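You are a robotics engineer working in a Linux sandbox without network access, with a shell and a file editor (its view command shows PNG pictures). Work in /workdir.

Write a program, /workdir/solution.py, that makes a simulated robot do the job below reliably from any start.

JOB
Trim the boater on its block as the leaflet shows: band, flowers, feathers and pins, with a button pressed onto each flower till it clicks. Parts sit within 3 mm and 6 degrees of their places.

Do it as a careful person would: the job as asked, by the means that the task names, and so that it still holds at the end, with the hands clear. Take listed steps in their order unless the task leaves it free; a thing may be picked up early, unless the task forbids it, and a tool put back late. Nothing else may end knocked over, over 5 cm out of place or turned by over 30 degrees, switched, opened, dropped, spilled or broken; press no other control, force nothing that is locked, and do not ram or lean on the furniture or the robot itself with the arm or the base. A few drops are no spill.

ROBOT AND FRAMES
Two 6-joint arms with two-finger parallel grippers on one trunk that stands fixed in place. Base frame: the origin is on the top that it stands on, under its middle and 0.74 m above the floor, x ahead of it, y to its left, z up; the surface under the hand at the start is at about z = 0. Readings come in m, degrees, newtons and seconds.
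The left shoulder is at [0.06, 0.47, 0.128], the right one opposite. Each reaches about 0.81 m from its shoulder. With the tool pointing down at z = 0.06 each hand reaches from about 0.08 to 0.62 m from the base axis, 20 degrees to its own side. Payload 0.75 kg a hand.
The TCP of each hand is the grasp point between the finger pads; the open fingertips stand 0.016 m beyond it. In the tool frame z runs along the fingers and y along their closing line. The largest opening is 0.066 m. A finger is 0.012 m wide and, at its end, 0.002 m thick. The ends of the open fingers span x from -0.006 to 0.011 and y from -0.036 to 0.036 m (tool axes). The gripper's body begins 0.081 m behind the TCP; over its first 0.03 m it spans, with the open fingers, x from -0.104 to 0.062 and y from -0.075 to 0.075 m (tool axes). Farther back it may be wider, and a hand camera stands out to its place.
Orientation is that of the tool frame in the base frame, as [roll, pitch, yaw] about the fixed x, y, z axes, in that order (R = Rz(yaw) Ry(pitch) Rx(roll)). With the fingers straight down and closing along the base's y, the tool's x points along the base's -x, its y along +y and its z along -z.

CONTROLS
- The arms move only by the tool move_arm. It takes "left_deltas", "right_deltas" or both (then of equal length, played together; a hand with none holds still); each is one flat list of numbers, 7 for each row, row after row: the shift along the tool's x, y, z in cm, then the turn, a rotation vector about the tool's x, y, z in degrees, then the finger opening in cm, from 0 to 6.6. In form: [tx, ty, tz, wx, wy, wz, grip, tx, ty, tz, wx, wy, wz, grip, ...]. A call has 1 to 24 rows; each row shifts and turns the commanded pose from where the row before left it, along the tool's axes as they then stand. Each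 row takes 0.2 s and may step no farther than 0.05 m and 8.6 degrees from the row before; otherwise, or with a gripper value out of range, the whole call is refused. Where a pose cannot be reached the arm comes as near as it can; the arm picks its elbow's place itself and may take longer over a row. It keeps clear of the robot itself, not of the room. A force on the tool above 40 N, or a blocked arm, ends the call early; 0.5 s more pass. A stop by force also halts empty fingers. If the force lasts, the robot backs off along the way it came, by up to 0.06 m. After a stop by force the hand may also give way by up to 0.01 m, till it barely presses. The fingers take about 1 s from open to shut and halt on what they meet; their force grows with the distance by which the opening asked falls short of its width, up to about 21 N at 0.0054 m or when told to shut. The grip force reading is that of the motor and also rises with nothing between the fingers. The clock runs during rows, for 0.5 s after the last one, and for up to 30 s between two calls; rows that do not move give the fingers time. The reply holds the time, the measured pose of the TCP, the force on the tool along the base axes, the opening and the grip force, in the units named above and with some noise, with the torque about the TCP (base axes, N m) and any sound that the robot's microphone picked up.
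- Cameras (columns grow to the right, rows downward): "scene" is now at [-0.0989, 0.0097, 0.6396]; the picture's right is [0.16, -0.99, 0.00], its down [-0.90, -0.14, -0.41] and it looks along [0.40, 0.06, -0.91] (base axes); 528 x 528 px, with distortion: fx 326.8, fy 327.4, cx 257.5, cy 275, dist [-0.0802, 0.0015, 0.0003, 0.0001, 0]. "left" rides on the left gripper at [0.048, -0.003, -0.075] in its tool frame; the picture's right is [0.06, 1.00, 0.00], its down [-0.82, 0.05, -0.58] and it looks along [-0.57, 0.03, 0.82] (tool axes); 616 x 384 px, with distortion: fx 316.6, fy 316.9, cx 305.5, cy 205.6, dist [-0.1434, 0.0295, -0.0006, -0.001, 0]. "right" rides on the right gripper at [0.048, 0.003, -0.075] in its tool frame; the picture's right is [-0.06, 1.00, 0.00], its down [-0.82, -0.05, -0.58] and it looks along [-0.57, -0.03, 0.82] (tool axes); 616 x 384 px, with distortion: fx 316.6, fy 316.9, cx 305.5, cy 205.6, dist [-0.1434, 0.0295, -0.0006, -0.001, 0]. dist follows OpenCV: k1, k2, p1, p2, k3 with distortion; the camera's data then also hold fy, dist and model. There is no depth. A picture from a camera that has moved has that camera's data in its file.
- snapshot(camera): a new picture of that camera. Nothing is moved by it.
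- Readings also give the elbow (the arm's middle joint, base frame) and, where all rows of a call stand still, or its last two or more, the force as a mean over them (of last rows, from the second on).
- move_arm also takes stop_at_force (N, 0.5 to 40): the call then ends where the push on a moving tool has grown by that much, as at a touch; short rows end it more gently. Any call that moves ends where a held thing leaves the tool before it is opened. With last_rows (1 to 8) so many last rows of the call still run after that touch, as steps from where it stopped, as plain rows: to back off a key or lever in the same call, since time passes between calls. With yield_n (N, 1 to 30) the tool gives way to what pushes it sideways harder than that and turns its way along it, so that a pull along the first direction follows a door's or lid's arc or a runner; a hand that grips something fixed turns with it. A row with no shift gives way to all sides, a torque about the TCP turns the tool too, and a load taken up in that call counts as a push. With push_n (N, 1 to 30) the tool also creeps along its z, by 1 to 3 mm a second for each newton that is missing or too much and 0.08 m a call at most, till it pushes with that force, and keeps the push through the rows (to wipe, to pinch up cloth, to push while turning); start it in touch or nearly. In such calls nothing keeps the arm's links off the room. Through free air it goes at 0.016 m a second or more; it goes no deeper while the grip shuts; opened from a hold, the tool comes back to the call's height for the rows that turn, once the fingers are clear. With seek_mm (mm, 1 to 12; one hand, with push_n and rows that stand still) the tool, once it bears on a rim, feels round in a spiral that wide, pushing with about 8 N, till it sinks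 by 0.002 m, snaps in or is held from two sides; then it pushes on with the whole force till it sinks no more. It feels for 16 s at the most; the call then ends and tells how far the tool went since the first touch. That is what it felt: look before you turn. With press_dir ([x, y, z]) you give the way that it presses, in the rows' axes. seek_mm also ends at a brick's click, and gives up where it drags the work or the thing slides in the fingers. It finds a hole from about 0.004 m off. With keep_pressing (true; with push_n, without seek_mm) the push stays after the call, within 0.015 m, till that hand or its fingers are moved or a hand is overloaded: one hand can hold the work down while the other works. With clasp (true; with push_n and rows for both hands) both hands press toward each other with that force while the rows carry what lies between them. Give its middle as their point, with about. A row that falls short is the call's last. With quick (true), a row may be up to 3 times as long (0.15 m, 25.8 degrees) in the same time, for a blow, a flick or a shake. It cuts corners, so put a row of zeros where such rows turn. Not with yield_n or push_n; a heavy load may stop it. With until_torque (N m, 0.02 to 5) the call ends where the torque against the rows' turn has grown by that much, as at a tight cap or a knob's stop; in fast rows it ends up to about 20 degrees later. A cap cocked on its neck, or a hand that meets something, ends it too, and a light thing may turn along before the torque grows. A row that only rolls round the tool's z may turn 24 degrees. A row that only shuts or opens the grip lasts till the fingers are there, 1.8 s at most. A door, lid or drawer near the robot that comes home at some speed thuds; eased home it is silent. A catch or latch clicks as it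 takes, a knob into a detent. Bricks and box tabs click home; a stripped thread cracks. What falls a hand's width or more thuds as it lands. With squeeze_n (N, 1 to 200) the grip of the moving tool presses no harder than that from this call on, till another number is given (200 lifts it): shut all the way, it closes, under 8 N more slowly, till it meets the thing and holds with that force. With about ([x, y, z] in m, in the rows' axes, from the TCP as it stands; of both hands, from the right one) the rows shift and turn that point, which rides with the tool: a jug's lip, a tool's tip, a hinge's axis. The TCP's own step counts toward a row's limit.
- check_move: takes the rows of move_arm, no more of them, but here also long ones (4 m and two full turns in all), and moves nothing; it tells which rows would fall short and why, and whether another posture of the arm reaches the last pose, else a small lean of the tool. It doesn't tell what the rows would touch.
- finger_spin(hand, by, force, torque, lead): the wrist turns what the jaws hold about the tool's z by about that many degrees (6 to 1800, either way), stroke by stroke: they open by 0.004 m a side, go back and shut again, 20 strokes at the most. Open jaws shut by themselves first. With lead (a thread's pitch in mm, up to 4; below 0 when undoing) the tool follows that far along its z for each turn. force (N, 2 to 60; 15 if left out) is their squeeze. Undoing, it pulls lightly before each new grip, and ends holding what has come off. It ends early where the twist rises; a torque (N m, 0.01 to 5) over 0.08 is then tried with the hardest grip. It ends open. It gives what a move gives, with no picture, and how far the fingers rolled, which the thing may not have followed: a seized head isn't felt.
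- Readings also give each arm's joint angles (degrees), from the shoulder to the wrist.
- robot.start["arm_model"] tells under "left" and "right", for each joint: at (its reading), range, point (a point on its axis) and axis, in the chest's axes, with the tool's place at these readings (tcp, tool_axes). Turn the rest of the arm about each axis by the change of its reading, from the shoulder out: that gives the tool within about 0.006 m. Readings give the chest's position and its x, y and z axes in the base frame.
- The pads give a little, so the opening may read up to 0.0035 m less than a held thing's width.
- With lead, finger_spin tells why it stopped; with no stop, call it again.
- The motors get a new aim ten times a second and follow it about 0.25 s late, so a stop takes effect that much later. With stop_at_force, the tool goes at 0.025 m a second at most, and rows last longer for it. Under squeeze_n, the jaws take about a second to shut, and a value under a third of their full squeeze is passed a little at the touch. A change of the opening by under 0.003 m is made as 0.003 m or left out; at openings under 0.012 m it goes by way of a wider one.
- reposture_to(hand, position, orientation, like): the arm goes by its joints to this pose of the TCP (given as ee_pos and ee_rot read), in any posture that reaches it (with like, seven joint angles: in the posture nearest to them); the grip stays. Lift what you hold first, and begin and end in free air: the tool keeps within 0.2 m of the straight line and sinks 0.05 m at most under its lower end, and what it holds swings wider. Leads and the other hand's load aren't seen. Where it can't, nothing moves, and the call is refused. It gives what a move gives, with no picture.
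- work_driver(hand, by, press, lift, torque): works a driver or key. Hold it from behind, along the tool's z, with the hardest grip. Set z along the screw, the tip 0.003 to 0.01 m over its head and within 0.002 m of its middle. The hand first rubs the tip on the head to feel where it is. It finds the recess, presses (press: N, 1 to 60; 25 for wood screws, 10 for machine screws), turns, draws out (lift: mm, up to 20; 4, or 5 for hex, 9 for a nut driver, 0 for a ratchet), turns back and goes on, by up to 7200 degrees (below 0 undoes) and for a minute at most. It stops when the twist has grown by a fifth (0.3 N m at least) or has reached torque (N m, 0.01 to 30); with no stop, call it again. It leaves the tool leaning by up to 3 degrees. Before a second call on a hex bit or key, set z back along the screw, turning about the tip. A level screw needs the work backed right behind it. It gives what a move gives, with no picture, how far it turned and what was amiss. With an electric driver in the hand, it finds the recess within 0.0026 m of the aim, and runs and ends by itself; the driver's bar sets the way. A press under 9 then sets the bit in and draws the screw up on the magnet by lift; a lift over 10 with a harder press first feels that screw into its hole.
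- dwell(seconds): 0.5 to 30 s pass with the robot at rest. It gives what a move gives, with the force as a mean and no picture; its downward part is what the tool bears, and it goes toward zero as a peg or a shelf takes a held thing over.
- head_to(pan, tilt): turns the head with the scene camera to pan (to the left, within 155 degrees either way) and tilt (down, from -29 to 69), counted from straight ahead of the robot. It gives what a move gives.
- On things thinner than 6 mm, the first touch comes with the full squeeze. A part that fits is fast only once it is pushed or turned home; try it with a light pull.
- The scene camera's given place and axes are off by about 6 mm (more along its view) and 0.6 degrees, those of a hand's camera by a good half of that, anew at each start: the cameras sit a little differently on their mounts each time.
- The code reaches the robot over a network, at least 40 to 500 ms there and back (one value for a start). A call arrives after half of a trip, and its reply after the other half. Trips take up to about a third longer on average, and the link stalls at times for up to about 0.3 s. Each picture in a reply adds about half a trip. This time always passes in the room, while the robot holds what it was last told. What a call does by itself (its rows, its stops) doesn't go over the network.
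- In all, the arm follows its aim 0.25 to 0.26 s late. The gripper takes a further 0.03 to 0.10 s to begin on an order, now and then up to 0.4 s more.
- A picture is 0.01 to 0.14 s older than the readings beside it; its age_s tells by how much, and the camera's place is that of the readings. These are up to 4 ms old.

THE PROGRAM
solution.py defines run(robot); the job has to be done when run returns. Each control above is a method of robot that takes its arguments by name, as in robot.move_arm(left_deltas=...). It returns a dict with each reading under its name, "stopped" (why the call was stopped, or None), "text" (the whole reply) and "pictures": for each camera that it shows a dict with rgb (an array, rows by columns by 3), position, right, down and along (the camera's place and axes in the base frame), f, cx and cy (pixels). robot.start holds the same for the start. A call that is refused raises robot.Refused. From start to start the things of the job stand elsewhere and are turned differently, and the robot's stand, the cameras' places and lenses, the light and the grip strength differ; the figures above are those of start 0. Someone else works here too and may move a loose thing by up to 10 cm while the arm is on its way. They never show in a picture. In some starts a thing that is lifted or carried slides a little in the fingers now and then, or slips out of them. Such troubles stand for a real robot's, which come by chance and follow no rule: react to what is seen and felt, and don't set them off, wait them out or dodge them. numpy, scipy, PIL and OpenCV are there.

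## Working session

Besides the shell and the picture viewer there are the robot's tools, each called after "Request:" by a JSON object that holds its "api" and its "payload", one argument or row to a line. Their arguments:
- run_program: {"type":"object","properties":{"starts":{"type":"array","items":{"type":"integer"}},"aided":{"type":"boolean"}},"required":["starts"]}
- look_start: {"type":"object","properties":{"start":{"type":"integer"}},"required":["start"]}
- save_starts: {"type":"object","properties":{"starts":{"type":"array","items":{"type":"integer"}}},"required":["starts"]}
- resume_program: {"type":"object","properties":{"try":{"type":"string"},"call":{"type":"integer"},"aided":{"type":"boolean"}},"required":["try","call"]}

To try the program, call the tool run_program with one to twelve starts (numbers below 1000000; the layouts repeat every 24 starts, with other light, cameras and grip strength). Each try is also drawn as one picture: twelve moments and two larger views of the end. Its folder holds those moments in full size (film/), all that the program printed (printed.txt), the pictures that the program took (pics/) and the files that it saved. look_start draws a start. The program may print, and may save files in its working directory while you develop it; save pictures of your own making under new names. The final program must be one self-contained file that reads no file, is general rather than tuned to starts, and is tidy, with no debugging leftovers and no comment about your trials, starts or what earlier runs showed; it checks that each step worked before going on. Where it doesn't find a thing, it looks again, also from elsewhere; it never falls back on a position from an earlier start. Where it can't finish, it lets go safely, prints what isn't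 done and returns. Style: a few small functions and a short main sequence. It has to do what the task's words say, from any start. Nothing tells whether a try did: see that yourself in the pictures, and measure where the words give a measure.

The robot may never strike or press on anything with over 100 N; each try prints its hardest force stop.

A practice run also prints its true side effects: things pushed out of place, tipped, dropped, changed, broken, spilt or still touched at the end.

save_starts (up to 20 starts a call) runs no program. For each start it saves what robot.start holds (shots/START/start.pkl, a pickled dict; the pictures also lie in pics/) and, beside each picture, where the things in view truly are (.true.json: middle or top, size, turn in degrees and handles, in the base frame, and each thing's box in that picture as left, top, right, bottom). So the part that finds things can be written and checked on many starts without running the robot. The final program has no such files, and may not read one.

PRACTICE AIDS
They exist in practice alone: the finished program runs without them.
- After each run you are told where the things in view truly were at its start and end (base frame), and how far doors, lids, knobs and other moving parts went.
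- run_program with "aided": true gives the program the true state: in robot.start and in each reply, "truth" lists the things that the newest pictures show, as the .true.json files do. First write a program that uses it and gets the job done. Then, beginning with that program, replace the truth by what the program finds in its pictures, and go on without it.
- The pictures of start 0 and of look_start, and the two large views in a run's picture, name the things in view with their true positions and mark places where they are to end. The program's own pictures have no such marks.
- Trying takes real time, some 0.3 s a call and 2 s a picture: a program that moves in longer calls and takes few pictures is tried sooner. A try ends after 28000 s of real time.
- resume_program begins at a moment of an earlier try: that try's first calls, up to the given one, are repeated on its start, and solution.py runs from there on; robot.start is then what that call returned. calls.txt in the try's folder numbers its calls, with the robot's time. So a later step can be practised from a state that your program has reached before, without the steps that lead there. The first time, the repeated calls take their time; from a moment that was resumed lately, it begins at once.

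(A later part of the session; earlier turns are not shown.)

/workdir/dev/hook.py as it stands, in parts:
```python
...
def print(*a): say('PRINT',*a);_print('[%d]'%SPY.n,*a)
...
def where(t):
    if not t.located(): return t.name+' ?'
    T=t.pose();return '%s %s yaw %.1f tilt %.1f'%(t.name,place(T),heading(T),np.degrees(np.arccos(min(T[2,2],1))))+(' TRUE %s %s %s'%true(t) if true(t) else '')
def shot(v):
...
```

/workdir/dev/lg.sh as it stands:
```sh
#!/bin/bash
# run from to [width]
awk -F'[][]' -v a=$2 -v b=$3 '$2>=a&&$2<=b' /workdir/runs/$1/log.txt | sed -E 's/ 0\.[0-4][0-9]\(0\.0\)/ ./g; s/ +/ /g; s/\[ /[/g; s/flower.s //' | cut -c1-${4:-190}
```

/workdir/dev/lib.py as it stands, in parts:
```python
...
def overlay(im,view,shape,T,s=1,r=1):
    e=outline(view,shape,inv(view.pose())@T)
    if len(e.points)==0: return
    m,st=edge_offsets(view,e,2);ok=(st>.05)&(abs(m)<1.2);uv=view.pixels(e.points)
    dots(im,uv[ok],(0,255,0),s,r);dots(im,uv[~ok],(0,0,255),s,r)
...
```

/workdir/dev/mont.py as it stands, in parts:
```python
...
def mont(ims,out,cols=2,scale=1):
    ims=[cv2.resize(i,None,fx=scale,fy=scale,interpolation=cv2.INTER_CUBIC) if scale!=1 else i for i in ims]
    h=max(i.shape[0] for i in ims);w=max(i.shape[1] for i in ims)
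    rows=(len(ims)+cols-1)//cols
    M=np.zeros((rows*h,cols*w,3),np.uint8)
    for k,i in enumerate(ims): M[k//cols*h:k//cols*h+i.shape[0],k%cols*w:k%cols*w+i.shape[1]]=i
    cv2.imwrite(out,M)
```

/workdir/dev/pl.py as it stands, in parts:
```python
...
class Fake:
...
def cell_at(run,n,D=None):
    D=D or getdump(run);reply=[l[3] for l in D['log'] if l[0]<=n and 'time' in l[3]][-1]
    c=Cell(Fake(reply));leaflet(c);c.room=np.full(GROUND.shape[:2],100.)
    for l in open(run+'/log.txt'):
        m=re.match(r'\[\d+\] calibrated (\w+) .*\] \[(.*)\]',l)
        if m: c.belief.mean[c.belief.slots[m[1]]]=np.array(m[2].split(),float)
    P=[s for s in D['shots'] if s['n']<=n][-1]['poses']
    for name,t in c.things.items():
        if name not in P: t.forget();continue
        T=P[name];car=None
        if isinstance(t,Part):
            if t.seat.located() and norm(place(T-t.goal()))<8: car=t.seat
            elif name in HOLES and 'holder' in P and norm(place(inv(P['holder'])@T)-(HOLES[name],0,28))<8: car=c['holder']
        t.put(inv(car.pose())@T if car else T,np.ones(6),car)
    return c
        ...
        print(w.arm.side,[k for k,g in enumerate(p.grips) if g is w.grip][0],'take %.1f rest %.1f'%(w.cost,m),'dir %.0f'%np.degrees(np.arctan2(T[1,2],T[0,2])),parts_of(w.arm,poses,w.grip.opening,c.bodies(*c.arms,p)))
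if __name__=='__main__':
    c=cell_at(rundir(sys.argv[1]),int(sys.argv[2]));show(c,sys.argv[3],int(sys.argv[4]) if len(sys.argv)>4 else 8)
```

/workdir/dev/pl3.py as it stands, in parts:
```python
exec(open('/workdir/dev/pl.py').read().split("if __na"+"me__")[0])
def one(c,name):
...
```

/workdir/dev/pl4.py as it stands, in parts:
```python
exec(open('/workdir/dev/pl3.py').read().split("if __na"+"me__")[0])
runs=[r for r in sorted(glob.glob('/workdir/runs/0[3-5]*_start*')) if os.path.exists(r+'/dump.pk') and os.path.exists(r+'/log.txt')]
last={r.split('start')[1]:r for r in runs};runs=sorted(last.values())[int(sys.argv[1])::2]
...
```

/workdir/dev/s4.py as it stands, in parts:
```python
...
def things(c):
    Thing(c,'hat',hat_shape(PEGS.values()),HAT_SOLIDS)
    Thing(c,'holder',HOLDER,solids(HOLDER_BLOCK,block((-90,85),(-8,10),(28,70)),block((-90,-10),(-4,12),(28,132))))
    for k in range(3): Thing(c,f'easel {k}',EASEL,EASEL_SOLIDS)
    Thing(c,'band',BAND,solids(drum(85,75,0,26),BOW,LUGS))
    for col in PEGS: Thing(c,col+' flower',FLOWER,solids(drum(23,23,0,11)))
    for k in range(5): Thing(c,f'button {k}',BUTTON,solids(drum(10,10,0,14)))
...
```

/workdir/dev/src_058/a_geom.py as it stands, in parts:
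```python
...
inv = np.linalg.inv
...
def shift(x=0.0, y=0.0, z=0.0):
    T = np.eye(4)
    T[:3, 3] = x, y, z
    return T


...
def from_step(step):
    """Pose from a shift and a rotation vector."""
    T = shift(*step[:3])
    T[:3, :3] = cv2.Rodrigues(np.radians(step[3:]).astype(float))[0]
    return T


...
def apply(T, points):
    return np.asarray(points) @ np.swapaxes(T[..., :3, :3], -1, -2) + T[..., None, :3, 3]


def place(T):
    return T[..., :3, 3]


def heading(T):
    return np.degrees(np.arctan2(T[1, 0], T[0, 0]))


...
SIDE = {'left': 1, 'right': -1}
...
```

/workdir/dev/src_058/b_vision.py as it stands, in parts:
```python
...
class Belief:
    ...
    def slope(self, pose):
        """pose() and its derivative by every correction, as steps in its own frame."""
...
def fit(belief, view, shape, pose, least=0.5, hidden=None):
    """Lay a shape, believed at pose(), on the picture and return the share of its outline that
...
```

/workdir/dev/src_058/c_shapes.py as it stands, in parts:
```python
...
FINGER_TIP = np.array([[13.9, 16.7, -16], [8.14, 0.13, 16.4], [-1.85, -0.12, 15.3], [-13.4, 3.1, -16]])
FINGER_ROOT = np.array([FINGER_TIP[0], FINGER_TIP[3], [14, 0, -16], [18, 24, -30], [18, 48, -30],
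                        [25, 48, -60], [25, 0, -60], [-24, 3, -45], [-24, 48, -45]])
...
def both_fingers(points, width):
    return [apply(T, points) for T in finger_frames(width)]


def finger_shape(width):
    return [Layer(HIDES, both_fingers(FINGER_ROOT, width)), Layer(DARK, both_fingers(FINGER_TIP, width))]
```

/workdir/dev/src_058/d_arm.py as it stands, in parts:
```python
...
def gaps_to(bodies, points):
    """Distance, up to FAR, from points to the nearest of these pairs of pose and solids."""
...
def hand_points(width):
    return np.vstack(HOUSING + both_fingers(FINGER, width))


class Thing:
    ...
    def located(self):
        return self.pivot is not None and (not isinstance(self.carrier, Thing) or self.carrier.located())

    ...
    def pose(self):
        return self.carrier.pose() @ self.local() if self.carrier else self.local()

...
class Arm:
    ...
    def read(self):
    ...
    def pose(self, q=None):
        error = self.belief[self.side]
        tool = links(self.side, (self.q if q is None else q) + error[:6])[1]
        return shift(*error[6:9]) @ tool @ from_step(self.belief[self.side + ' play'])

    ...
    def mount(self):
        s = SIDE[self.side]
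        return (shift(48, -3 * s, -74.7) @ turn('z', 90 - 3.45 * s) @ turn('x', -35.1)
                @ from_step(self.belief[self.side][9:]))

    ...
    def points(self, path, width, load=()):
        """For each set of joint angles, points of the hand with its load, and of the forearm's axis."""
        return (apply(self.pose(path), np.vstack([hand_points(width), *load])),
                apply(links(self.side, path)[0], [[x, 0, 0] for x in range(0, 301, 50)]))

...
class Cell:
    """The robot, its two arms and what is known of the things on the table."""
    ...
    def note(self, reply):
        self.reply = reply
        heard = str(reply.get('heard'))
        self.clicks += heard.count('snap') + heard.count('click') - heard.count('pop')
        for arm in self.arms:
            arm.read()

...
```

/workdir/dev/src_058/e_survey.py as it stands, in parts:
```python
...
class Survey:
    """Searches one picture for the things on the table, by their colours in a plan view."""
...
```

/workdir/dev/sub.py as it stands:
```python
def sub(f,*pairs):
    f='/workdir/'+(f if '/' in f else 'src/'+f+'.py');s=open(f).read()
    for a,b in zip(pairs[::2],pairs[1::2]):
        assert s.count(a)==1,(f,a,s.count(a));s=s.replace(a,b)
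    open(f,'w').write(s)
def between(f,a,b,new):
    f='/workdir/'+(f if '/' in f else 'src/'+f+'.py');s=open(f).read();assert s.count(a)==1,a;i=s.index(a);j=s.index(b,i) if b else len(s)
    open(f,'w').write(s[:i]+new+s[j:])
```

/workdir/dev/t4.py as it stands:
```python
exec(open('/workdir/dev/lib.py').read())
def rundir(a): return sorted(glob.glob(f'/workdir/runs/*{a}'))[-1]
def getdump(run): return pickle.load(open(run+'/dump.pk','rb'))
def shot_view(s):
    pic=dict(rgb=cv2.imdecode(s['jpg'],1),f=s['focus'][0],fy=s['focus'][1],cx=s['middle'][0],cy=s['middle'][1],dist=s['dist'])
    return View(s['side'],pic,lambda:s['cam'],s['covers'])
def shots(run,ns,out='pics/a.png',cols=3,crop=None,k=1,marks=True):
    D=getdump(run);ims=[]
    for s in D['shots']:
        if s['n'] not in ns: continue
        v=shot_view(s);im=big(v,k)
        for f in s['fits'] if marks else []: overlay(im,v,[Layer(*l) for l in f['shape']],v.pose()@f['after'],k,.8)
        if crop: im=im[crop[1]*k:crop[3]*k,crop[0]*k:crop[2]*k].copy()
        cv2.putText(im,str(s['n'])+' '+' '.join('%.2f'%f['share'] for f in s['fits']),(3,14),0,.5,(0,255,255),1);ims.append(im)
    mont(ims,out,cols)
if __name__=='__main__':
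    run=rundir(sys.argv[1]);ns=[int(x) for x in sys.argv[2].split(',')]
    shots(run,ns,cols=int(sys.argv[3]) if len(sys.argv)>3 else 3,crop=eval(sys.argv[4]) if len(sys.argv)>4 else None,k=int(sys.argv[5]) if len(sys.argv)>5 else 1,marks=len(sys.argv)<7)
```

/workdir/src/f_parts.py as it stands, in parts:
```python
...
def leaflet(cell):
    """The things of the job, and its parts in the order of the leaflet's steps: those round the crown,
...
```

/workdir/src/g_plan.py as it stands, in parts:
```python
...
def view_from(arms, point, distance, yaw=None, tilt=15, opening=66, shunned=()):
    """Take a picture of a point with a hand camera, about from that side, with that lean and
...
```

View /workdir/pics/a.png

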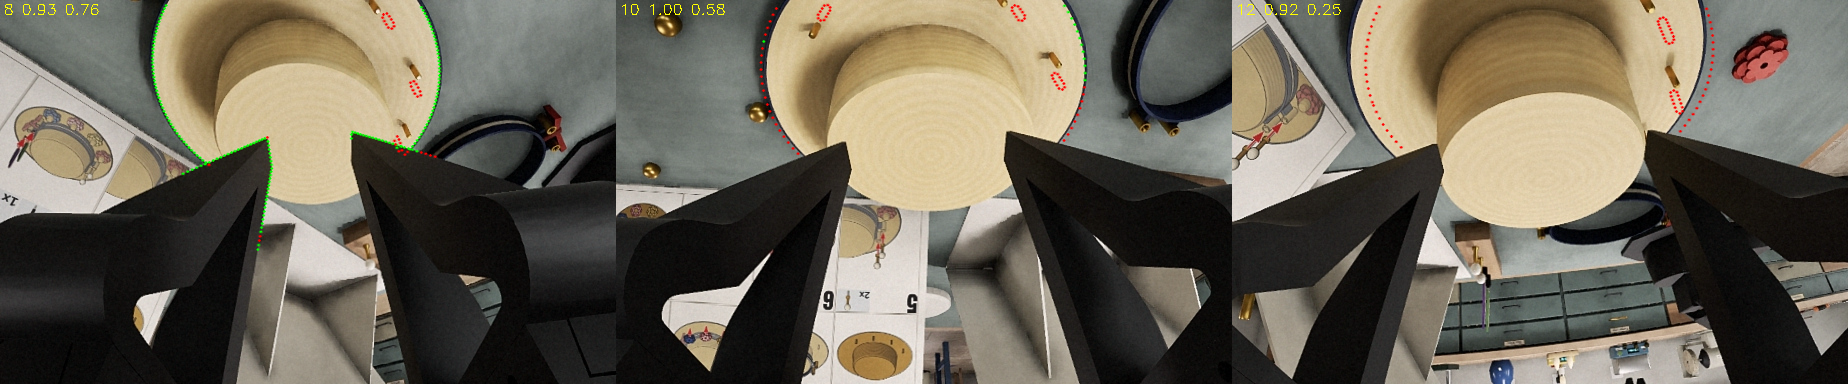

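```bash
cd /workdir && python3 - <<'P'
exec(open('dev/sub.py').read())
between('h_work','def calibrate(arm):','def see_hat','''def align(arm, view):
    """Learn an arm's errors from its camera's view of its own fingertips and of the bare hat; say if that
    worked. The brim fits from any side, so the pegs are sought over all likely turns about its axis."""
    def share(doubt, least=2):
        belief.mean = start + doubt * lever / np.sqrt(slope @ lever)
        return cell.see(view, hat, least)

    cell, belief, hat = arm.cell, arm.belief, arm.cell['hat']
    covers, view.covers = view.covers, []
    fit(belief, view, finger_shape(arm.width), arm.pose, 0.6)
    view.covers, slope = covers, belief.slope(lambda: inv(view.pose()) @ hat.pose())[1][5]
    start, lever = belief.mean, belief.cov @ slope
    if share(max(np.arange(-3.5, 3.6, 0.7), key=lambda doubt: share(doubt) - abs(doubt) / 100), 0.85) < 0.85:
        belief.mean = start
    return belief.mean is not start


def calibrate(arm):
    """Look at the hat from one side after another till three views have fitted. The fingertips are surest
    to be found when they are close together."""
    middle, fitted = place(arm.cell['hat'].pose()) + (0, 0, 35), 0
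    for yaw, tilt, distance, opening in ((-50, 15, 300, 26), (10, 10, 270, 50), (-100, 30, 250, 66),
                                         (-30, 30, 330, 66), (-70, 15, 340, 66), (-10, 15, 310, 66)):
        fitted += align(arm, view_from([arm], middle, distance, yaw * SIDE[arm.side], tilt, opening))
        if fitted == 3:
            return


''')
P
cat > dev/ca1.py <<'P'
exec(open('/workdir/dev/pl.py').read().split("if __na"+"me__")[0])
runs=[r for r in sorted(glob.glob('/workdir/runs/0[3-9]*_start*')) if os.path.exists(r+'/dump.pk') and os.path.exists(r+'/log.txt') and 'calibrated left' in open(r+'/log.txt').read()]
last={r.split('start')[1]:r for r in runs};runs=sorted(last.values())[::-1][int(sys.argv[1])::2]
if len(sys.argv)>2: runs=[rundir(a) for a in sys.argv[2:]]
_see=Cell.see;SH=[]
def see(c,v,t,least=.5):
    s=_see(c,v,t,least);SH.append(s);return s
Cell.see=see
def replay(run,keep=None):
    D=getdump(run);c=Cell(Fake(D['start']));leaflet(c);ends=[int(l[1:].split(']')[0]) for l in open(run+'/log.txt') if 'calibrated' in l]
    S=[s for s in D['shots'] if s['n']<=ends[1]];out=[]
    for s in S:
        c.note([l[3] for l in D['log'] if l[0]<=s['n'] and 'time' in l[3]][-1]);v=shot_view(s)
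        if s['side']=='scene':
            if not c['hat'].located(): v.camera=None;v.pose=lambda s=s:s['cam']@from_step(c.belief['scene']);Survey(c,v).hat(c['hat'])
            continue
        a=[a for a in c.arms if a.side==s['side']][0];v.camera=a;v.pose=lambda a=a:a.pose()@a.mount();SH.clear()
        v.covers=[apply(inv(a.mount()),p) for p in both_fingers(FINGER_TIP,a.width)+both_fingers(FINGER_ROOT,a.width)]
        ok=align(a,v);out.append('%s%.2f/%.2f%s'%(a.side[0],s['fits'][-1]['share'],SH[-1],'' if ok else '!'))
        if keep is not None: im=big(v);overlay(im,v,c['hat'].shape,c['hat'].pose());keep.append(im)
    return out,c
if __name__=='__main__':
  ims=[] if len(sys.argv)>2 else None
  for run in runs:
    out,c=replay(run,ims)
    if ims or any('!' in o or float(o[1:5])<.8 or float(o[6:10])<.93 for o in out): print(run[-12:],*out,'yaw %.1f'%heading(c['hat'].pose()),flush=True)
  print(len(runs),'runs')
  if ims: mont(ims,'pics/a.png',3)
P
export OMP_NUM_THREADS=1; (timeout 570 python3 dev/ca1.py 0 > /tmp/a0.txt 2>&1 & timeout 570 python3 dev/ca1.py 1 > /tmp/a1.txt 2>&1; wait); cat /tmp/a0.txt /tmp/a1.txt | cut -c1-130
```

```text
059_start513 r0.94/0.94 r1.00/1.00 r1.00/1.00 l0.85/0.86 l1.00/1.00 l1.00/1.00 yaw 0.2
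059_start511 r0.91/0.91 r1.00/1.00 r0.99/0.97 l0.78/0.79! l1.00/1.00 l1.00/1.00 yaw 0.3
057_start407 r0.89/0.91 r1.00/1.00 r0.99/0.99 l0.94/0.94 l1.00/1.00 l1.00/1.00 yaw 0.1
057_start400 r0.90/0.90 r1.00/1.00 r1.00/1.00 l1.00/1.00 l1.00/1.00 l1.00/1.00 yaw 0.2
056_start404 r0.94/0.92 r1.00/1.00 r1.00/1.00 l1.00/1.00 l0.99/0.99 l1.00/1.00 yaw -0.2
055_start342 r0.62/0.93 r0.78/1.00 r0.75/1.00 l1.00/1.00 l1.00/1.00 l1.00/1.00 yaw 0.5
055_start322 r0.86/0.86 r1.00/1.00 r1.00/1.00 l0.95/0.95 l1.00/1.00 l1.00/1.00 yaw 0.3
053_start366 r0.92/0.92 r1.00/1.00 r1.00/1.00 l0.97/0.97 l1.00/1.00 l0.99/0.99 yaw 0.3
053_start325 r0.52/0.92 r1.00/1.00 r1.00/1.00 l0.99/0.99 l1.00/1.00 l1.00/1.00 yaw -0.1
053_start323 r0.91/0.91 r1.00/1.00 r1.00/1.00 l1.00/1.00 l1.00/1.00 l1.00/1.00 yaw -0.6
053_start320 r0.62/0.94 r0.56/1.00 r0.97/1.00 l1.00/1.00 l1.00/1.00 l1.00/1.00 yaw 0.2
052_start318 r0.67/0.94 r0.83/1.00 r1.00/1.00 l0.97/0.97 l1.00/1.00 l1.00/0.99 yaw -0.0
052_start316 r0.92/0.92 r0.97/0.97 r1.00/1.00 l0.96/0.96 l1.00/1.00 l0.99/0.99 yaw -0.3
042_start307 r0.82/0.82! r1.00/1.00 r1.00/1.00 l1.00/1.00 l1.00/1.00 l1.00/1.00 yaw 0.4
042_start305 r0.91/0.91 r1.00/1.00 r1.00/1.00 l1.00/1.00 l1.00/1.00 l1.00/1.00 yaw -0.5
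042_start303 r0.95/0.95 r1.00/1.00 r1.00/1.00 l0.90/0.90 l1.00/1.00 l1.00/1.00 yaw 0.2
042_start301 r0.97/0.97 r1.00/1.00 r1.00/1.00 l0.94/0.91 l1.00/1.00 l1.00/1.00 yaw -0.1
040_start227 r0.66/0.95 r1.00/1.00 r0.99/0.99 l0.98/0.98 l1.00/1.00 l1.00/1.00 yaw -0.6
040_start223 r0.90/0.92 r1.00/1.00 r1.00/1.00 l0.99/0.97 l1.00/1.00 l1.00/1.00 yaw 0.3
040_start221 r0.84/0.87 r0.98/0.98 r1.00/1.00 l0.95/0.95 l1.00/1.00 l1.00/1.00 yaw 0.0
039_start139 r0.90/0.79! r0.98/0.80! r0.93/0.71! l0.98/0.87 l0.98/0.88 l0.96/0.80! yaw -1.0
037_start135 r0.76/0.76! r1.00/1.00 r0.99/0.99 l1.00/1.00 l1.00/1.00 l1.00/1.00 yaw 0.1
035_start217 r0.90/0.92 r0.99/1.00 r1.00/1.00 l1.00/1.00 l1.00/1.00 l1.00/1.00 yaw 0.1
035_start211 r0.92/0.91 r1.00/1.00 r0.99/0.99 l0.96/0.95 l1.00/1.00 l1.00/1.00 yaw -0.1
033_start209 r0.92/0.92 r1.00/1.00 r1.00/1.00 l0.96/0.96 l1.00/1.00 l1.00/1.00 yaw -0.2
032_start130 r0.84/0.87 r0.99/0.99 r0.97/0.97 l1.00/1.00 l1.00/1.00 l0.99/1.00 yaw 0.6
032_start128 r0.67/0.95 r1.00/1.00 r1.00/1.00 l0.96/0.97 l1.00/1.00 l1.00/1.00 yaw 0.2
032_start126 r0.73/0.94 r1.00/1.00 r1.00/1.00 l0.97/0.99 l1.00/1.00 l1.00/1.00 yaw 0.0
58 runs
059_start512 r0.76/0.94 r0.58/1.00 r0.25/1.00 l1.00/1.00 l1.00/1.00 l1.00/0.99 yaw 0.2
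059_start508 r0.95/0.96 r0.97/0.97 r1.00/1.00 l0.89/0.89 l1.00/1.00 l1.00/1.00 yaw -0.4
059_start502 r0.65/0.84! r0.73/1.00 r0.92/1.00 l0.93/0.93 l1.00/1.00 l1.00/1.00 yaw -0.2
058_start500 r0.95/0.95 r1.00/1.00 r1.00/1.00 l0.91/0.88 l1.00/1.00 l1.00/1.00 yaw -0.4
057_start406 r0.69/0.86 r0.97/1.00 r1.00/1.00 l0.97/0.97 l1.00/1.00 l1.00/1.00 yaw -0.0
056_start401 r0.89/0.90 r1.00/1.00 r1.00/1.00 l0.99/0.97 l1.00/1.00 l1.00/1.00 yaw -0.5
055_start326 r0.96/0.96 r1.00/1.00 r1.00/1.00 l0.86/0.86 l1.00/1.00 l1.00/1.00 yaw -0.1
055_start311 r0.91/0.91 r1.00/1.00 r1.00/1.00 l1.00/1.00 l1.00/1.00 l1.00/1.00 yaw 0.1
053_start327 r0.95/0.95 r1.00/1.00 r1.00/1.00 l0.91/0.92 l1.00/1.00 l1.00/1.00 yaw -0.2
053_start321 r0.94/0.94 r1.00/1.00 r0.99/0.99 l0.87/0.88 l1.00/1.00 l1.00/1.00 yaw -0.0
052_start319 r0.88/0.89 r1.00/1.00 r1.00/1.00 l1.00/1.00 l1.00/1.00 l1.00/1.00 yaw 0.2
042_start308 r0.99/0.99 r1.00/1.00 r0.99/0.99 l0.66/0.97 l0.79/1.00 l0.71/1.00 yaw -0.5
042_start304 r0.81/0.83! r1.00/1.00 r1.00/1.00 l0.93/0.93 l1.00/1.00 l1.00/1.00 yaw 0.2
042_start302 r0.96/0.96 r1.00/1.00 r1.00/1.00 l0.90/0.90 l1.00/1.00 l1.00/1.00 yaw -0.5
042_start300 r0.95/0.95 r1.00/1.00 r1.00/1.00 l0.88/0.88 l1.00/1.00 l1.00/1.00 yaw -0.2
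040_start222 r0.72/0.96 r1.00/1.00 r1.00/1.00 l0.99/0.99 l1.00/1.00 l1.00/1.00 yaw 0.1
037_start138 r0.88/0.88 r1.00/1.00 r1.00/0.99 l1.00/1.00 l1.00/1.00 l1.00/1.00 yaw 0.1
037_start136 r0.95/0.95 r1.00/1.00 r0.99/0.99 l0.92/0.92 l1.00/1.00 l1.00/1.00 yaw -0.0
037_start132 r0.91/0.92 r1.00/1.00 r1.00/1.00 l1.00/1.00 l1.00/1.00 l0.99/0.99 yaw -0.5
035_start214 r0.78/0.94 r1.00/1.00 r1.00/1.00 l0.95/0.95 l1.00/1.00 l1.00/1.00 yaw -0.3
035_start210 r0.94/0.94 r1.00/1.00 r1.00/1.00 l0.91/0.92 l1.00/1.00 l1.00/1.00 yaw -0.1
033_start206 r0.92/0.92 r1.00/1.00 r1.00/1.00 l1.00/1.00 l1.00/1.00 l1.00/1.00 yaw -0.3
033_start204 r0.82/0.82! r1.00/1.00 r1.00/1.00 l1.00/1.00 l1.00/1.00 l1.00/1.00 yaw -0.3
033_start202 r0.91/0.91 r1.00/1.00 r1.00/1.00 l0.99/0.99 l1.00/1.00 l1.00/1.00 yaw -0.0
032_start131 r0.93/0.92 r0.98/1.00 r1.00/0.99 l1.00/1.00 l1.00/1.00 l1.00/1.00 yaw -0.3
032_start129 r0.86/0.86 r1.00/1.00 r1.00/0.99 l0.97/0.97 l1.00/1.00 l1.00/1.00 yaw 0.1
032_start125 r0.91/0.91 r1.00/1.00 r0.97/0.97 l1.00/1.00 l1.00/1.00 l1.00/1.00 yaw -0.2
030_start112 r0.93/0.93 r0.99/1.00 r0.99/0.99 l0.90/0.92 l1.00/1.00 l1.00/1.00 yaw 0.1
57 runs
```

```bash
cd /workdir && export OMP_NUM_THREADS=1; python3 dev/ca1.py 0 039_start139 059_start511
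```

```text
039_start139 r0.90/0.79! r0.98/0.80! r0.93/0.71! l0.98/0.87 l0.98/0.88 l0.96/0.80! yaw -1.0
059_start511 r0.91/0.91 r1.00/1.00 r0.99/0.97 l0.78/0.79! l1.00/1.00 l1.00/1.00 yaw 0.3
2 runs
```

View /workdir/pics/a.png

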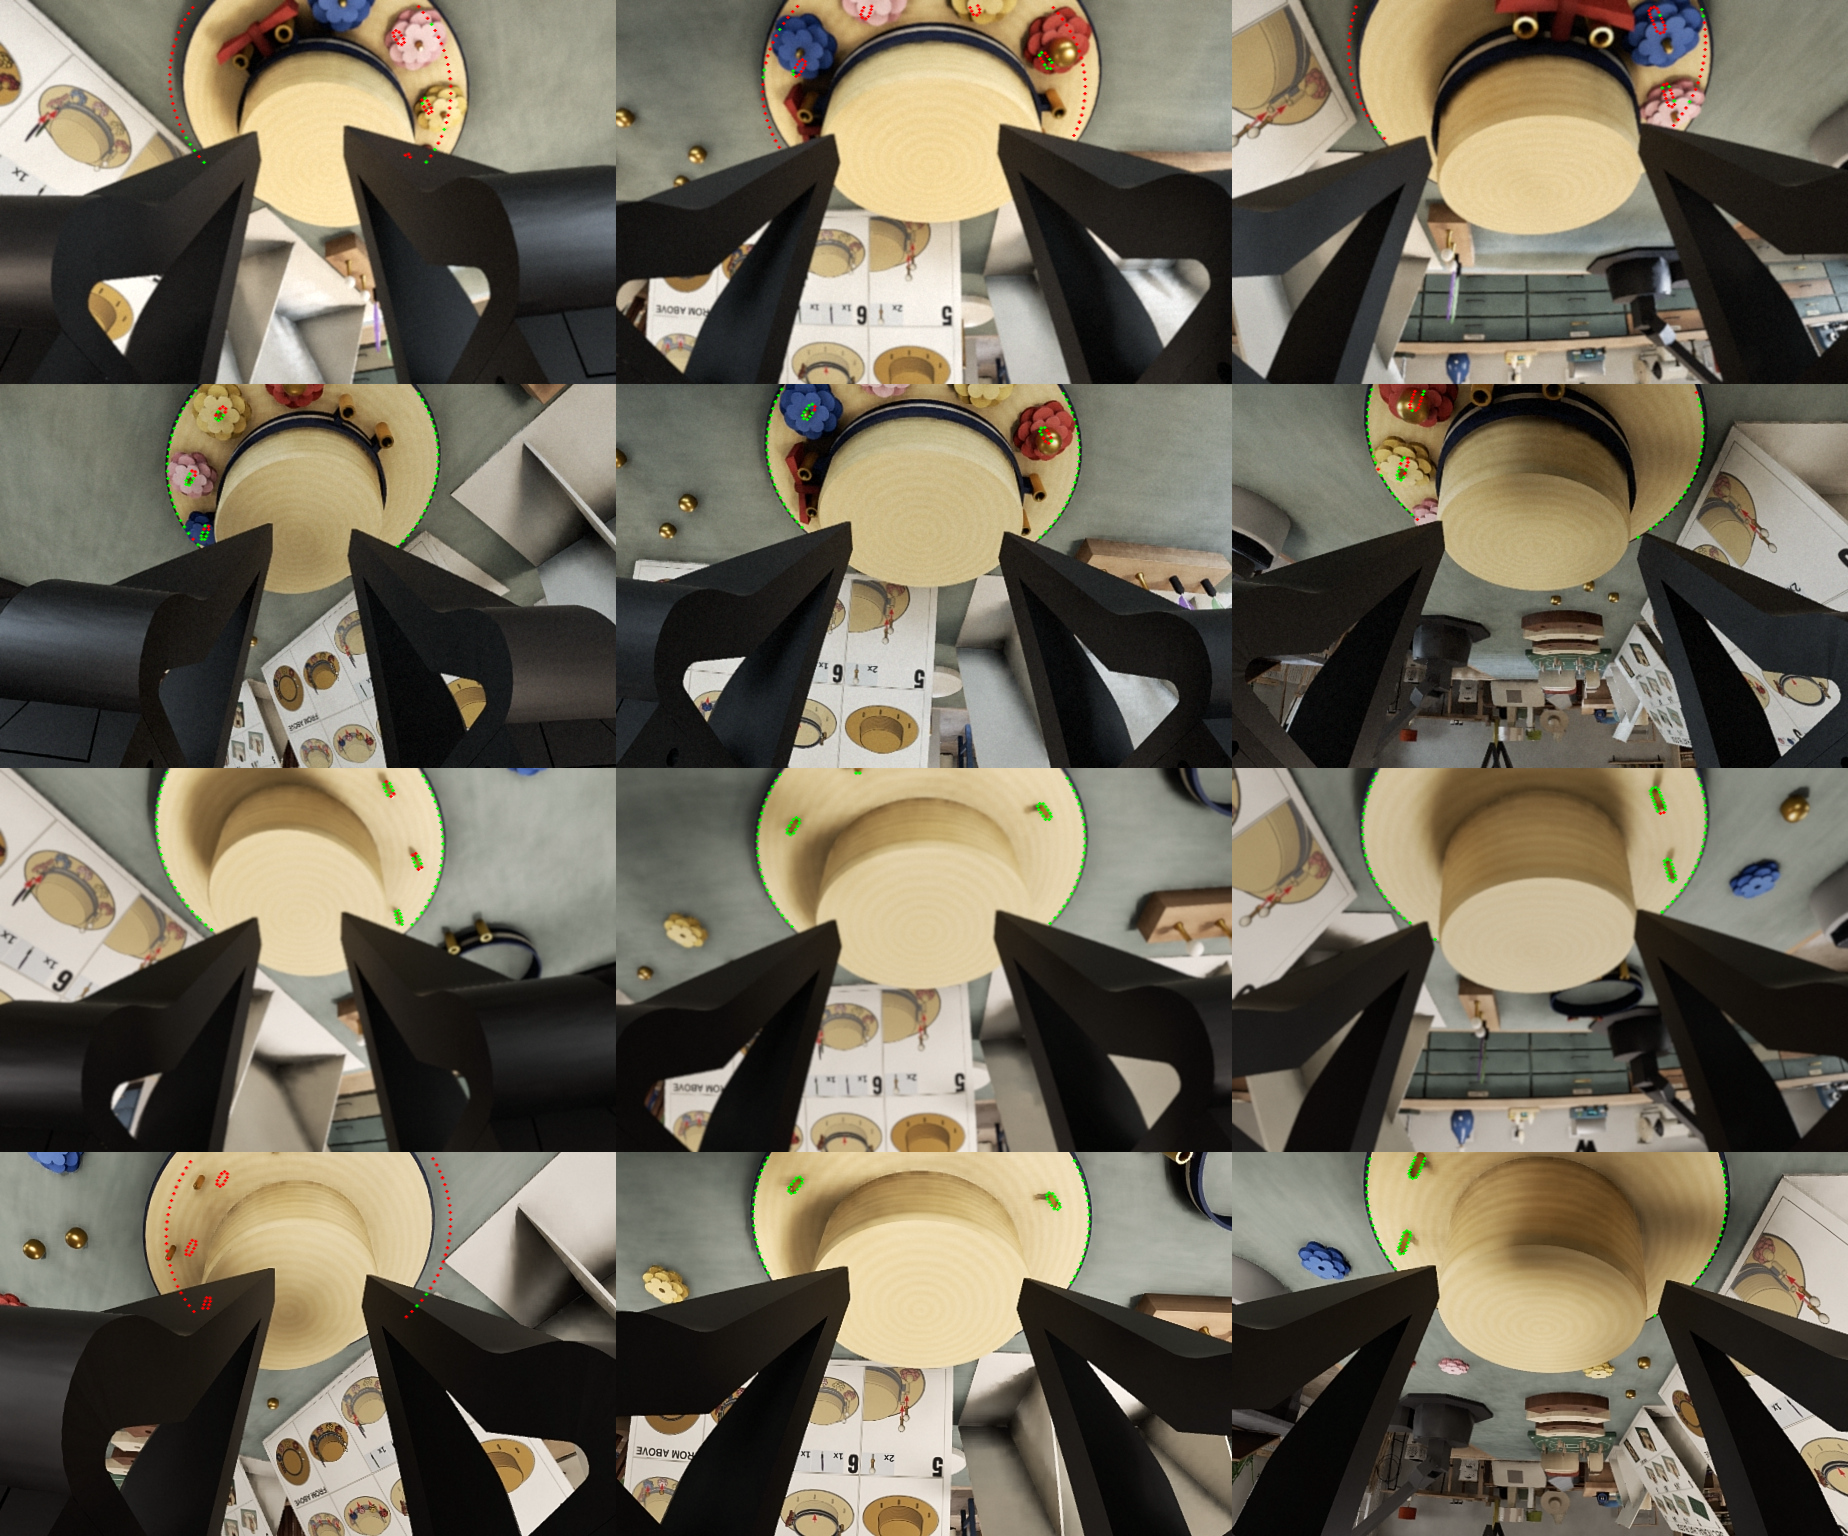

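```bash
cd /workdir && python3 - <<'P'
exec(open('dev/sub.py').read())
sub('h_work',"def align(arm, view):","def align(arm, view, least):",
"    def share(doubt, least=2):\n","    def share(doubt, least):\n",
"    if share(max(np.arange(-3.5, 3.6, 0.7), key=lambda doubt: share(doubt) - abs(doubt) / 100), 0.85) < 0.85:\n",
"    if share(max(np.arange(-3.5, 3.6, 0.7), key=lambda doubt: share(doubt, 2) - abs(doubt) / 100), least) < least:\n",
"""    for yaw, tilt, distance, opening in ((-50, 15, 300, 26), (10, 10, 270, 50), (-100, 30, 250, 66),
                                         (-30, 30, 330, 66), (-70, 15, 340, 66), (-10, 15, 310, 66)):
        fitted += align(arm, view_from([arm], middle, distance, yaw * SIDE[arm.side], tilt, opening))
""","""    for yaw, tilt, distance, opening, least in ((-50, 15, 300, 26, 0.85), (10, 10, 270, 50, 0.85),
                                                (-100, 30, 250, 66, 0.85), (-50, 15, 300, 66, 0.75),
                                                (10, 15, 300, 66, 0.6), (-80, 30, 280, 66, 0.6)):
        fitted += align(arm, view_from([arm], middle, distance, yaw * SIDE[arm.side], tilt, opening), least)
""")
sub('dev/ca1.py','align(a,v)','align(a,v,.85)')
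P
grep -h calibrated runs/059_start5{09,08,13,15}/log.txt | cut -c1-80; bash dev/lg.sh 059_start509 255 335 220; echo; bash dev/lg.sh 059_start508 238 256 200
```

```text
[11] calibrated right ['0.98 0.95', '0.99 1.00', '0.93 1.00'] [-0.7  0.8 -0.5  1
[19] calibrated left ['0.99 0.93', '0.98 1.00', '0.99 1.00'] [-1.8 -0.4  0.   4.
[12] calibrated right ['0.98 0.95', '1.00 0.97', '0.96 1.00'] [ 1.  -0.5  0.  -2
[20] calibrated left ['0.99 0.89', '0.99 1.00', '1.00 1.00'] [-0.1 -0.2  0.5 -0.
[11] calibrated right ['0.99 0.94', '1.00 1.00', '1.00 1.00'] [ 0.5 -0.1 -0.1 -0
[19] calibrated left ['1.00 0.85', '0.99 1.00', '0.98 1.00'] [-0.5  0.  -0.2  2.
[11] calibrated right ['0.99 0.95', '0.99 1.00', '0.92 1.00'] [-2.1 -0.7 -0.4  6
[19] calibrated left ['0.97 0.98', '0.98 1.00', '0.96 0.99'] [-1.7 -0.4 -0.1  3.
[256] descend left -2.9 [0.4 0.3 2.9 -0.2 -0.3 0.2] [1.0, -0.2, -0.4]
[257] hold r 0.98(0.4) 0.92(0.2) 0.85(0.2) 0.83(0.1) . 0.89(0.0) 0.93(0.5) red button [227.7 57.3 47.6] yaw 135.1 tilt 1.2 | in hand [0.2 0.3 1.5 0.2 -0.4 -0.1] w16.3
[260] descend left 3.1 [0.4 0.7 -3.1 -0.1 -0.2 0.1] [0.1, 1.4, 1.0]
[261] hold r 0.97(0.4) 0.90(0.3) 0.87(0.1) . . 0.86(0.1) 0.79(1.4) red button [227.6 57. 42.9] yaw 135.1 tilt 1.1 | in hand [0.3 0.4 1.6 0.2 -0.4 -0.1] w16.3
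[266] rest 0.97(0.2) 0.95(0.2) 0.94(0.3) 0.91(0.1) . 0.90(0.4) 0.83(1.0) red button [226.6 58. 38.3] yaw 30.3 tilt 1.0 off [-0.8 0.3 0.5 -0. 0. -0. ]
[266] let go hat band
[269] glance r 0.94(0.3) 0.93(0.2) 0.92(0.0) 0.89(0.2) . 0.82(0.0) 0.83(0.5) red button [226.5 58. 38.6] yaw 30.3 tilt 0.9
[273] descend left -0.3 [0.6 0.2 0.3 -0.1 -0. -0.2] [2.2, 3.6, -3.8]
[275] !! move_arm stopped in row 5 (right hand): the force on the tool passed its limit at 66 N (the reading
[275] PRINT the right arm was stopped: stopped in row 5 (right hand): the force on the tool passed its limit at 66 N (the readings are from after the stop); the commanded pose is now the measured one; trying again
[281] rest 1.00(2.5) 0.86(1.8) 0.96(1.0) 1.00(0.3) 0.89(1.5) 0.98(0.6) red flower [226.1 57.7 25.3] yaw 26.9 tilt 0.4 off [-0.3 -0.2 0.4 -0.4 -0.4 -4.3]
[281] inspected red flower False
[283] glance l 1.00(1.6) 0.94(0.2) 0.95(0.8) . 0.86(0.2) 0.96(0.9) red flower [225.9 57.7 25.9] yaw 27.1 tilt 0.5
[285] glance l 1.00(1.1) 0.89(0.1) 1.00(0.1) . 0.85(0.1) 0.87(0.2) red flower [226.1 57.7 26. ] yaw 27.1 tilt 0.6
[291] descend left -2.0 [0.3 -0.3 2. -0.4 -0.2 0.1] [-1.5, 3.2, 0.2]
[292] closed 42.5 [0.1 -0.1 2. -0.4 0.2 0.1]
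[293] hold l 1.00(0.5) 0.83(0.1) . . 0.84(0.1) 0.79(1.4) red flower [225.9 57.5 25.8] yaw -32.7 tilt 2.5 | in hand [0.4 0. 1.6 -0.5 -2. 0.3] w42.5
[295] hold l 1.00(1.1) 0.86(0.4) . . 0.77(0.4) 0.82(0.8) red flower [226. 56.8 26.1] yaw -29.9 tilt 1.4 | in hand [0.6 0. 1.5 0.2 -3.5 0.2] w42.2
[296] !! move_arm stopped in row 4 (left hand): the held thing left the tool; the commanded pose is now the 
[296] PRINT the left arm was stopped: stopped in row 4 (left hand): the held thing left the tool; the commanded pose is now the measured one; trying again
[300] rest 1.00(1.7) . 0.66(1.2) 0.59(0.5) 0.83(0.8) 0.98(0.4) red flower [226.8 59. 25.1] yaw 28.5 tilt 0.1 off [0.1 0.2 0.3 -0.6 0. -2.2]
[300] inspected red flower True
[302] rest 1.00(0.4) 0.98(0.3) . 0.72(0.2) 0.56(0.2) 0.86(0.2) . red button [226.5 58.6 36.8] yaw 30.6 tilt 0.5 off [0. 0. 0. 0. 0. 0.]
[307] rest 1.00(0.9) 0.91(0.4) . . . 0.89(0.5) . red button [226.5 58.2 36.8] yaw 30.6 tilt 0.4 off [-0. 0. 0. 0. 0. 0.]
[310] rest 1.00(0.7) 0.96(0.1) 0.59(0.3) 0.74(0.5) 0.62(0.1) 0.91(0.1) . red button [226.7 58.4 36.9] yaw 30.6 tilt 0.4 off [-0. -0. 0. 0. -0. 0.]
[310] PRINT the red button is not where it was; trying again
[313] rest 1.00(1.1) . 0.67(0.4) 0.68(0.9) 0.86(0.2) 0.99(0.4) red flower [226.5 59.2 25.2] yaw 28.9 tilt 0.4 off [0. 0.1 0.4 -0.4 -0.3 -1.7]
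[313] inspected red flower True
[316] survey hath(288,-29) holh(357,264) eas0(620,261) eas1(442,-250) eas2(440,-699) redb(238,-204) yelb(147,-205) pinb(193,-212) blub(230,159)
[316] patch 1 [240. -40. 25.]
[316] trace red button [213.6 -36.7 68. ] yaw 30.6 tilt 0.4
[324] patch 3 [242. -204. 5.]
[324] recognised 0.97 [240.5 -204.3 -2.4] tilt 0
[324] EXAMINED red button [240.5 -204.3 0. ] yaw 0.0 tilt 0.0
[324] GRIP red button right 0 4.2
[328] first r 1.00(1.0) . 0.64(0.6) 0.50(0.0) . 1.00(0.3) 1.00(1.3) . red button [239.4 -203.8 -0. ] yaw -0.0 tilt 0.0
[328] GRIP red button right 0 4.1
[330] first r 1.00(0.6) . . . . 0.92(0.1) 1.00(0.4) 1.00(2.3) red button [239. -204.5 -0. ] yaw -0.0 tilt 0.0
[330] GRIP red button right 0 3.4
[332] glance r 1.00(0.4) . . . . 0.83(0.3) 1.00(0.4) red button [239. -204.4 -0.1] yaw 0.0 tilt 0.0

[238] rest 0.98(0.7) 0.93(0.1) 0.88(0.0) . 0.93(0.4) 0.98(1.5) blue flower [283.2 27.2 25. ] yaw 29.4 tilt 0.7 off [-0.6 0.2 1.2 -0.5 0.5 -0.6]
[238] let go hat band
[242] rest 1.00(1.9) 0.91(0.5) 0.90(0.6) 1.00(0.5) 0.83(1.0) 0.97(0.3) red flower [283.1 203.9 24.4] yaw 29.8 tilt 0.8 off [-0.1 0.1 0.2 -0.8 -0.4 0. ]
[242] inspected red flower True
[242] GRIP red button left 1 8.7
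[244] first l . . . . . . 1.00(0.7) red button [465.9 -38.2 -0. ] yaw -0.0 tilt 0.0
[244] GRIP red button left 1 8.0
[246] glance l . . . . . . 1.00(0.8) red button [465.8 -38.4 -0.1] yaw -0.0 tilt 0.0
[250] descend left 18.6 [-8.9 1.5 -16.8 -0.3 -1.5 -0.7] [-8.3, 12.2, -1.4]
[253] PRINT the fingers missed the red button; trying again
[256] rest 1.00(0.8) 0.92(0.2) 0.94(0.1) 0.95(0.1) 0.84(0.1) 0.95(0.3) red flower [282.6 204. 24.5] yaw 30.2 tilt 0.7 off [-0.1 0.1 0.2 -0.5 -0.6 0.4]
[256] inspected red flower True
```

```bash
cd /workdir && bash dev/lg.sh 059_start513 612 660 200; echo; bash dev/lg.sh 059_start515 20 50 220
```

```text
[614] rest . . . . . . 1.00(0.4) 0.97(1.1) purple feather [388.6 320. 27.8] yaw -65.2 tilt 0.7 off [35.8 440.6 -21.8 -0.3 0.8 -66.2]
[614] inspected purple feather False
[614] GRIP purple feather left 2 8.5
[616] first l 1.00(0.9) . 0.92(0.3) 0.71(0.4) 0.75(0.3) 0.80(1.4) 0.98(0.2) 0.83(0.7) purple feather [388.1 320.3 28.2] yaw -65.3 tilt 0.1
[616] GRIP purple feather left 2 7.9
[618] glance l 1.00(0.4) . 0.90(0.1) 0.92(0.2) 0.80(0.2) 0.90(0.4) 0.63(0.2) purple feather [388.1 320.3 28.3] yaw -65.8 tilt 0.1
[622] descend left -0.6 [0.6 0. 0.2 -0.4 0.2 0.3] [-2.9, 1.3, 3.0]
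[623] closed 3.4 [-0.3 -0.9 1.3 -0.8 -0.2 0.2]
[625] hold l 1.00(0.4) . 0.90(0.1) 0.92(0.2) 0.80(0.2) 0.90(0.4) 0.63(0.2) purple feather [393.5 320.4 91.6] yaw -65.2 tilt 1.8 | in hand [-0.3 -0.9 1.3 -0.8 -0.2 0.2] w3.4
[625] meeting 21 4.1 [250. 0. 170.] -90.00000000000001
[626] hold l 1.00(0.4) . 0.90(0.1) 0.92(0.2) 0.80(0.2) 0.90(0.4) 0.63(0.2) purple feather [249.9 0.6 170.8] yaw -89.8 tilt 0.3 | in hand [-0.3 -0.9 1.3 -0.8 -0.2 0.2] w3.4
[629] glance r . . . . . . 0.91(1.4) purple feather [250.7 0. 170.4] yaw -91.5 tilt 1.0
[631] glance r . . . . . . 0.81(0.3) purple feather [250.7 -0.2 170.4] yaw -91.9 tilt 1.0
[636] descend left 4.7 [-4. 0.4 -2.4 -0.4 -0.7 0.2] [-1.6, -7.2, 0.2]
[639] PRINT the fingers missed the purple feather; trying again
[642] meeting 21 3.9 [250. 0. 130.] -90.00000000000001
[643] hold l . . . . . . 0.81(0.3) purple feather [249.8 0.6 130. ] yaw -90.2 tilt 0.3 | in hand [-0.8 -0.4 0.2 -0.1 0.3 -1.9] w3.4
[646] glance r 1.00(0.5) . . . . 0.74(1.1) 0.92(0.3) purple feather [249.6 1.1 128.7] yaw -90.4 tilt 0.5
[648] glance r 1.00(0.4) . . . . 0.78(0.5) 0.84(0.1) purple feather [249.5 1.2 128.6] yaw -90.5 tilt 0.5
[655] descend left -1.2 [1.4 0. -0.2 0. 0.5 0.2] [-0.6, 2.7, 1.9]
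[656] closed 9.0 [-0.7 1.3 1.6 0.9 0.4 0.2]

[21] survey hath(299,-31) holh(387,262) eas0(635,256) eas1(443,-704) eas2(450,-210) banb(115,277) redf(149,-323) yelf(199,-183) pinf(334,-265) bluf(349,-348) redb(412,-255) yelb(407,-424) pinb(326,-173) blub(416,-307)
[21] GRIP band left 2 7.2
[24] first l . 0.90(3.2) band [115.3 276.6 -0.1] yaw -139.0 tilt 0.0
[24] GRIP band left 2 6.2
[25] !! move_arm left hand out of reach, approached as far as the arm can: row 4 (row 4: the arm would meet the robot's body; short by 0.008 m and 0.0 degrees)
[26] PRINT the left arm was stopped: a pose was out of reach; trying again
[30] survey hath(299,-31) holh(387,262) eas0(635,256) eas1(442,-704) eas2(450,-210) banb(115,278) redf(149,-322) yelf(199,-182) pinf(333,-265) bluf(349,-348) redb(412,-254) yelb(407,-423) pinb(416,-307) blub(326,-174)
[30] GRIP band left 2 8.8
[33] first l . 0.90(1.3) band [115.2 277.2 -0. ] yaw -139.0 tilt 0.0
[33] GRIP band left 2 7.5
[34] !! move_arm left hand out of reach, approached as far as the arm can: row 4 (row 4: the arm would meet the robot's body; short by 0.008 m and 0.0 degrees)
[35] PRINT the left arm was stopped: a pose was out of reach; trying again
[39] survey hath(299,-30) holh(387,262) eas0(635,256) eas1(441,-703) eas2(450,-210) banb(115,278) redf(149,-322) yelf(199,-182) pinf(333,-265) bluf(349,-348) redb(412,-254) yelb(406,-423) pinb(415,-306) blub(326,-174)
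[39] trace band [115.5 278.6 -0. ] yaw -139.1 tilt 0.0
[46] recognised 0.90 [115.8 278.6 -0.6] tilt 0
[46] EXAMINED band [115.8 278.6 0. ] yaw -139.0 tilt 0.0
[46] GRIP band left 2 9.0
```

```bash
cd /workdir && cat > dev/ev1.py <<'P'
exec(open('/workdir/dev/pl.py').read().split("if __na"+"me__")[0])
run=rundir(sys.argv[1]);D=getdump(run);side=sys.argv[2]
for n,name,kw,out in D['log']:
    if int(sys.argv[3])<=n<=int(sys.argv[4]) and name!='snapshot':
        c=cell_at(run,n,D);a=[a for a in c.arms if a.side==side][0]
        hand,fore=a.points(a.q[None],a.width);near=[]
        for t in c.things.values():
            if t.located():
                g=gaps_to([(t.pose(),t.solids)],hand)[0];f=gaps_to([(t.pose(),t.solids)],fore).min()-35
                if g.min()<15 or f<15: near.append('%s %.0f@%s arm %.0f'%(t.name[:12],g.min(),hand_points(a.width)[g.argmin()].round(),f))
        print(n,name,len(kw.get(side+'_deltas',[]))//7,place(a.pose()@shift(3,0,16)),'F',out[side+'_wrist_force'],'q',a.q.round(),out.get('heard',''),*near)
P
export OMP_NUM_THREADS=1; python3 dev/ev1.py 059_start509 right 267 277; python3 dev/ev1.py 059_start508 left 245 251; python3 dev/ev1.py 059_start515 left 23 26; bash dev/lg.sh 059_start515 46 62 200; python3 dev/t4.py 059_start509 261,266,269,281,316 3 None 1 0
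```

```text
267 move_arm 8 [229.   58.7  79.8] F [2.7, 9.6, 1.6] q [ 73.  46.  43.  -1.  89. -80.] 
268 move_arm 5 [229.   58.6  79.8] F [2.0, 9.1, 1.1] q [ 73.  46.  43.  -1.  89. -80.] 
270 move_arm 4 [227.   57.6  67.5] F [3.9, 14.6, 1.8] q [ 73.  45.  46.  -1.  87. -79.] 
271 move_arm 3 [226.7  57.4  58.3] F [5.5, 18.5, 0.2] q [ 73.  45.  48.  -1.  85. -80.]  hat 13@[-2. -2. 16.] arm 25 red flower's 6@[-2. -2. 16.] arm 25
272 move_arm 4 [226.5  57.2  54.5] F [2.0, 10.3, -1.0] q [ 73.  45.  49.  -1.  84. -80.]  hat 9@[-2. -2. 16.] arm 25 red flower's 3@[-2. -2. 16.] arm 25
273 move_arm 3 [227.3  57.6  53.7] F [2.2, 3.6, -3.8] q [ 73.  45.  49.  -1.  84. -80.]  hat 9@[-2. -2. 16.] arm 25 red flower's 2@[-2. -2. 16.] arm 25
274 move_arm 5 [226.7  55.6  51.2] F [-1.8, -8.8, -3.1] q [ 73.  45.  50.  -1.  83. -80.]  hat 6@[-2. -2. 16.] arm 25 red flower 14@[ 8. -2. 16.] arm 25 red flower's -1@[-2. -2. 16.] arm 25
275 move_arm 5 [234.1  54.6  62.3] F [-0.3, 0.1, -4.1] q [ 73.  44.  49.  -2.  84. -80.]  hat 13@[11. 10.  0.] arm 25 red flower's 10@[-2.  1. 16.] arm 25
276 move_arm 18 [234.   54.4 163.5] F [-5.3, -14.9, -4.4] q [ 73.  48.  23.  -2. 105. -80.] 
277 move_arm 24 [ 256.6 -466.7  277.2] F [4.1, 0.1, 4.8] q [ -0. -30. 105.   1. 102. -24.] 
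245 move_arm 6 [461.9 -34.1  26.8] F [-12.4, 15.5, -0.7] q [-52.  59.  30.   2.  75.  -8.] 
247 move_arm 4 [464.7 -37.7  20.9] F [-12.7, 15.4, -1.4] q [-52.  61.  27.   2.  76.  -8.]  red flower's 11@[ 8. 14. 16.] arm 25
248 move_arm 4 [463.9 -36.6   2.7] F [8.1, -11.0, 1.6] q [-52.  61.  30.   2.  73.  -8.]  red flower's 5@[-2. 14. 16.] arm 25
249 move_arm 3 [469.1 -41.2  15.3] F [-11.7, 15.3, -0.5] q [-52.  62.  26.   3.  75.  -9.]  red flower's 6@[  8. -14.  16.] arm 25
250 move_arm 3 [471.  -41.9  22.6] F [-8.3, 12.2, -1.4] q [-52.  62.  24.   3.  76.  -9.]  red flower's 11@[  8. -14.  16.] arm 25
251 move_arm 5 [471.1 -41.9  23.4] F [-8.0, 11.4, -2.0] q [-52.  62.  24.   3.  76.  -9.]  red flower's 11@[  8. -14.  16.] arm 25
23 move_arm 1 [186.7 338.3  76. ] F [-0.7, 0.3, 3.0] q [-46. -29. 143.  -3.  69.  90.] 
25 move_arm 6 [187.3 338.8  37.3] F [-0.4, -1.4, 4.2] q [-45. -25. 149.  -3.  58.  91.]  band 11@[ -2. -33.  16.] arm 25
26 reposture_to 0 [184.8 341.2  37.1] F [1.0, -1.9, -4.8] q [-45. -25. 149.  -3.  59.  91.]  band 11@[-2. 35. 16.] arm 25
[46] recognised 0.90 [115.8 278.6 -0.6] tilt 0
[46] EXAMINED band [115.8 278.6 0. ] yaw -139.0 tilt 0.0
[46] GRIP band left 2 9.0
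[51] first l . 0.89(2.0) band [115.7 276.7 -0. ] yaw -138.9 tilt 0.0
[51] GRIP band left 4 8.9
[53] glance l . 0.86(0.5) band [115.8 276.7 -0. ] yaw -138.9 tilt 0.0
[57] descend left 0.3 [-0. 0.7 -0.3 0. -0.2 -0.3] [2.2, -0.3, 3.7]
[58] closed 47.9 [-0.8 -0.1 -1. -0. 0.4 -0.1]
[61] hold l . 0.79(0.5) band [129.3 288.3 70.2] yaw -139.2 tilt 1.8 | in hand [-1.3 -0.3 -1. -0. 0.6 -0.2] w47.9
```

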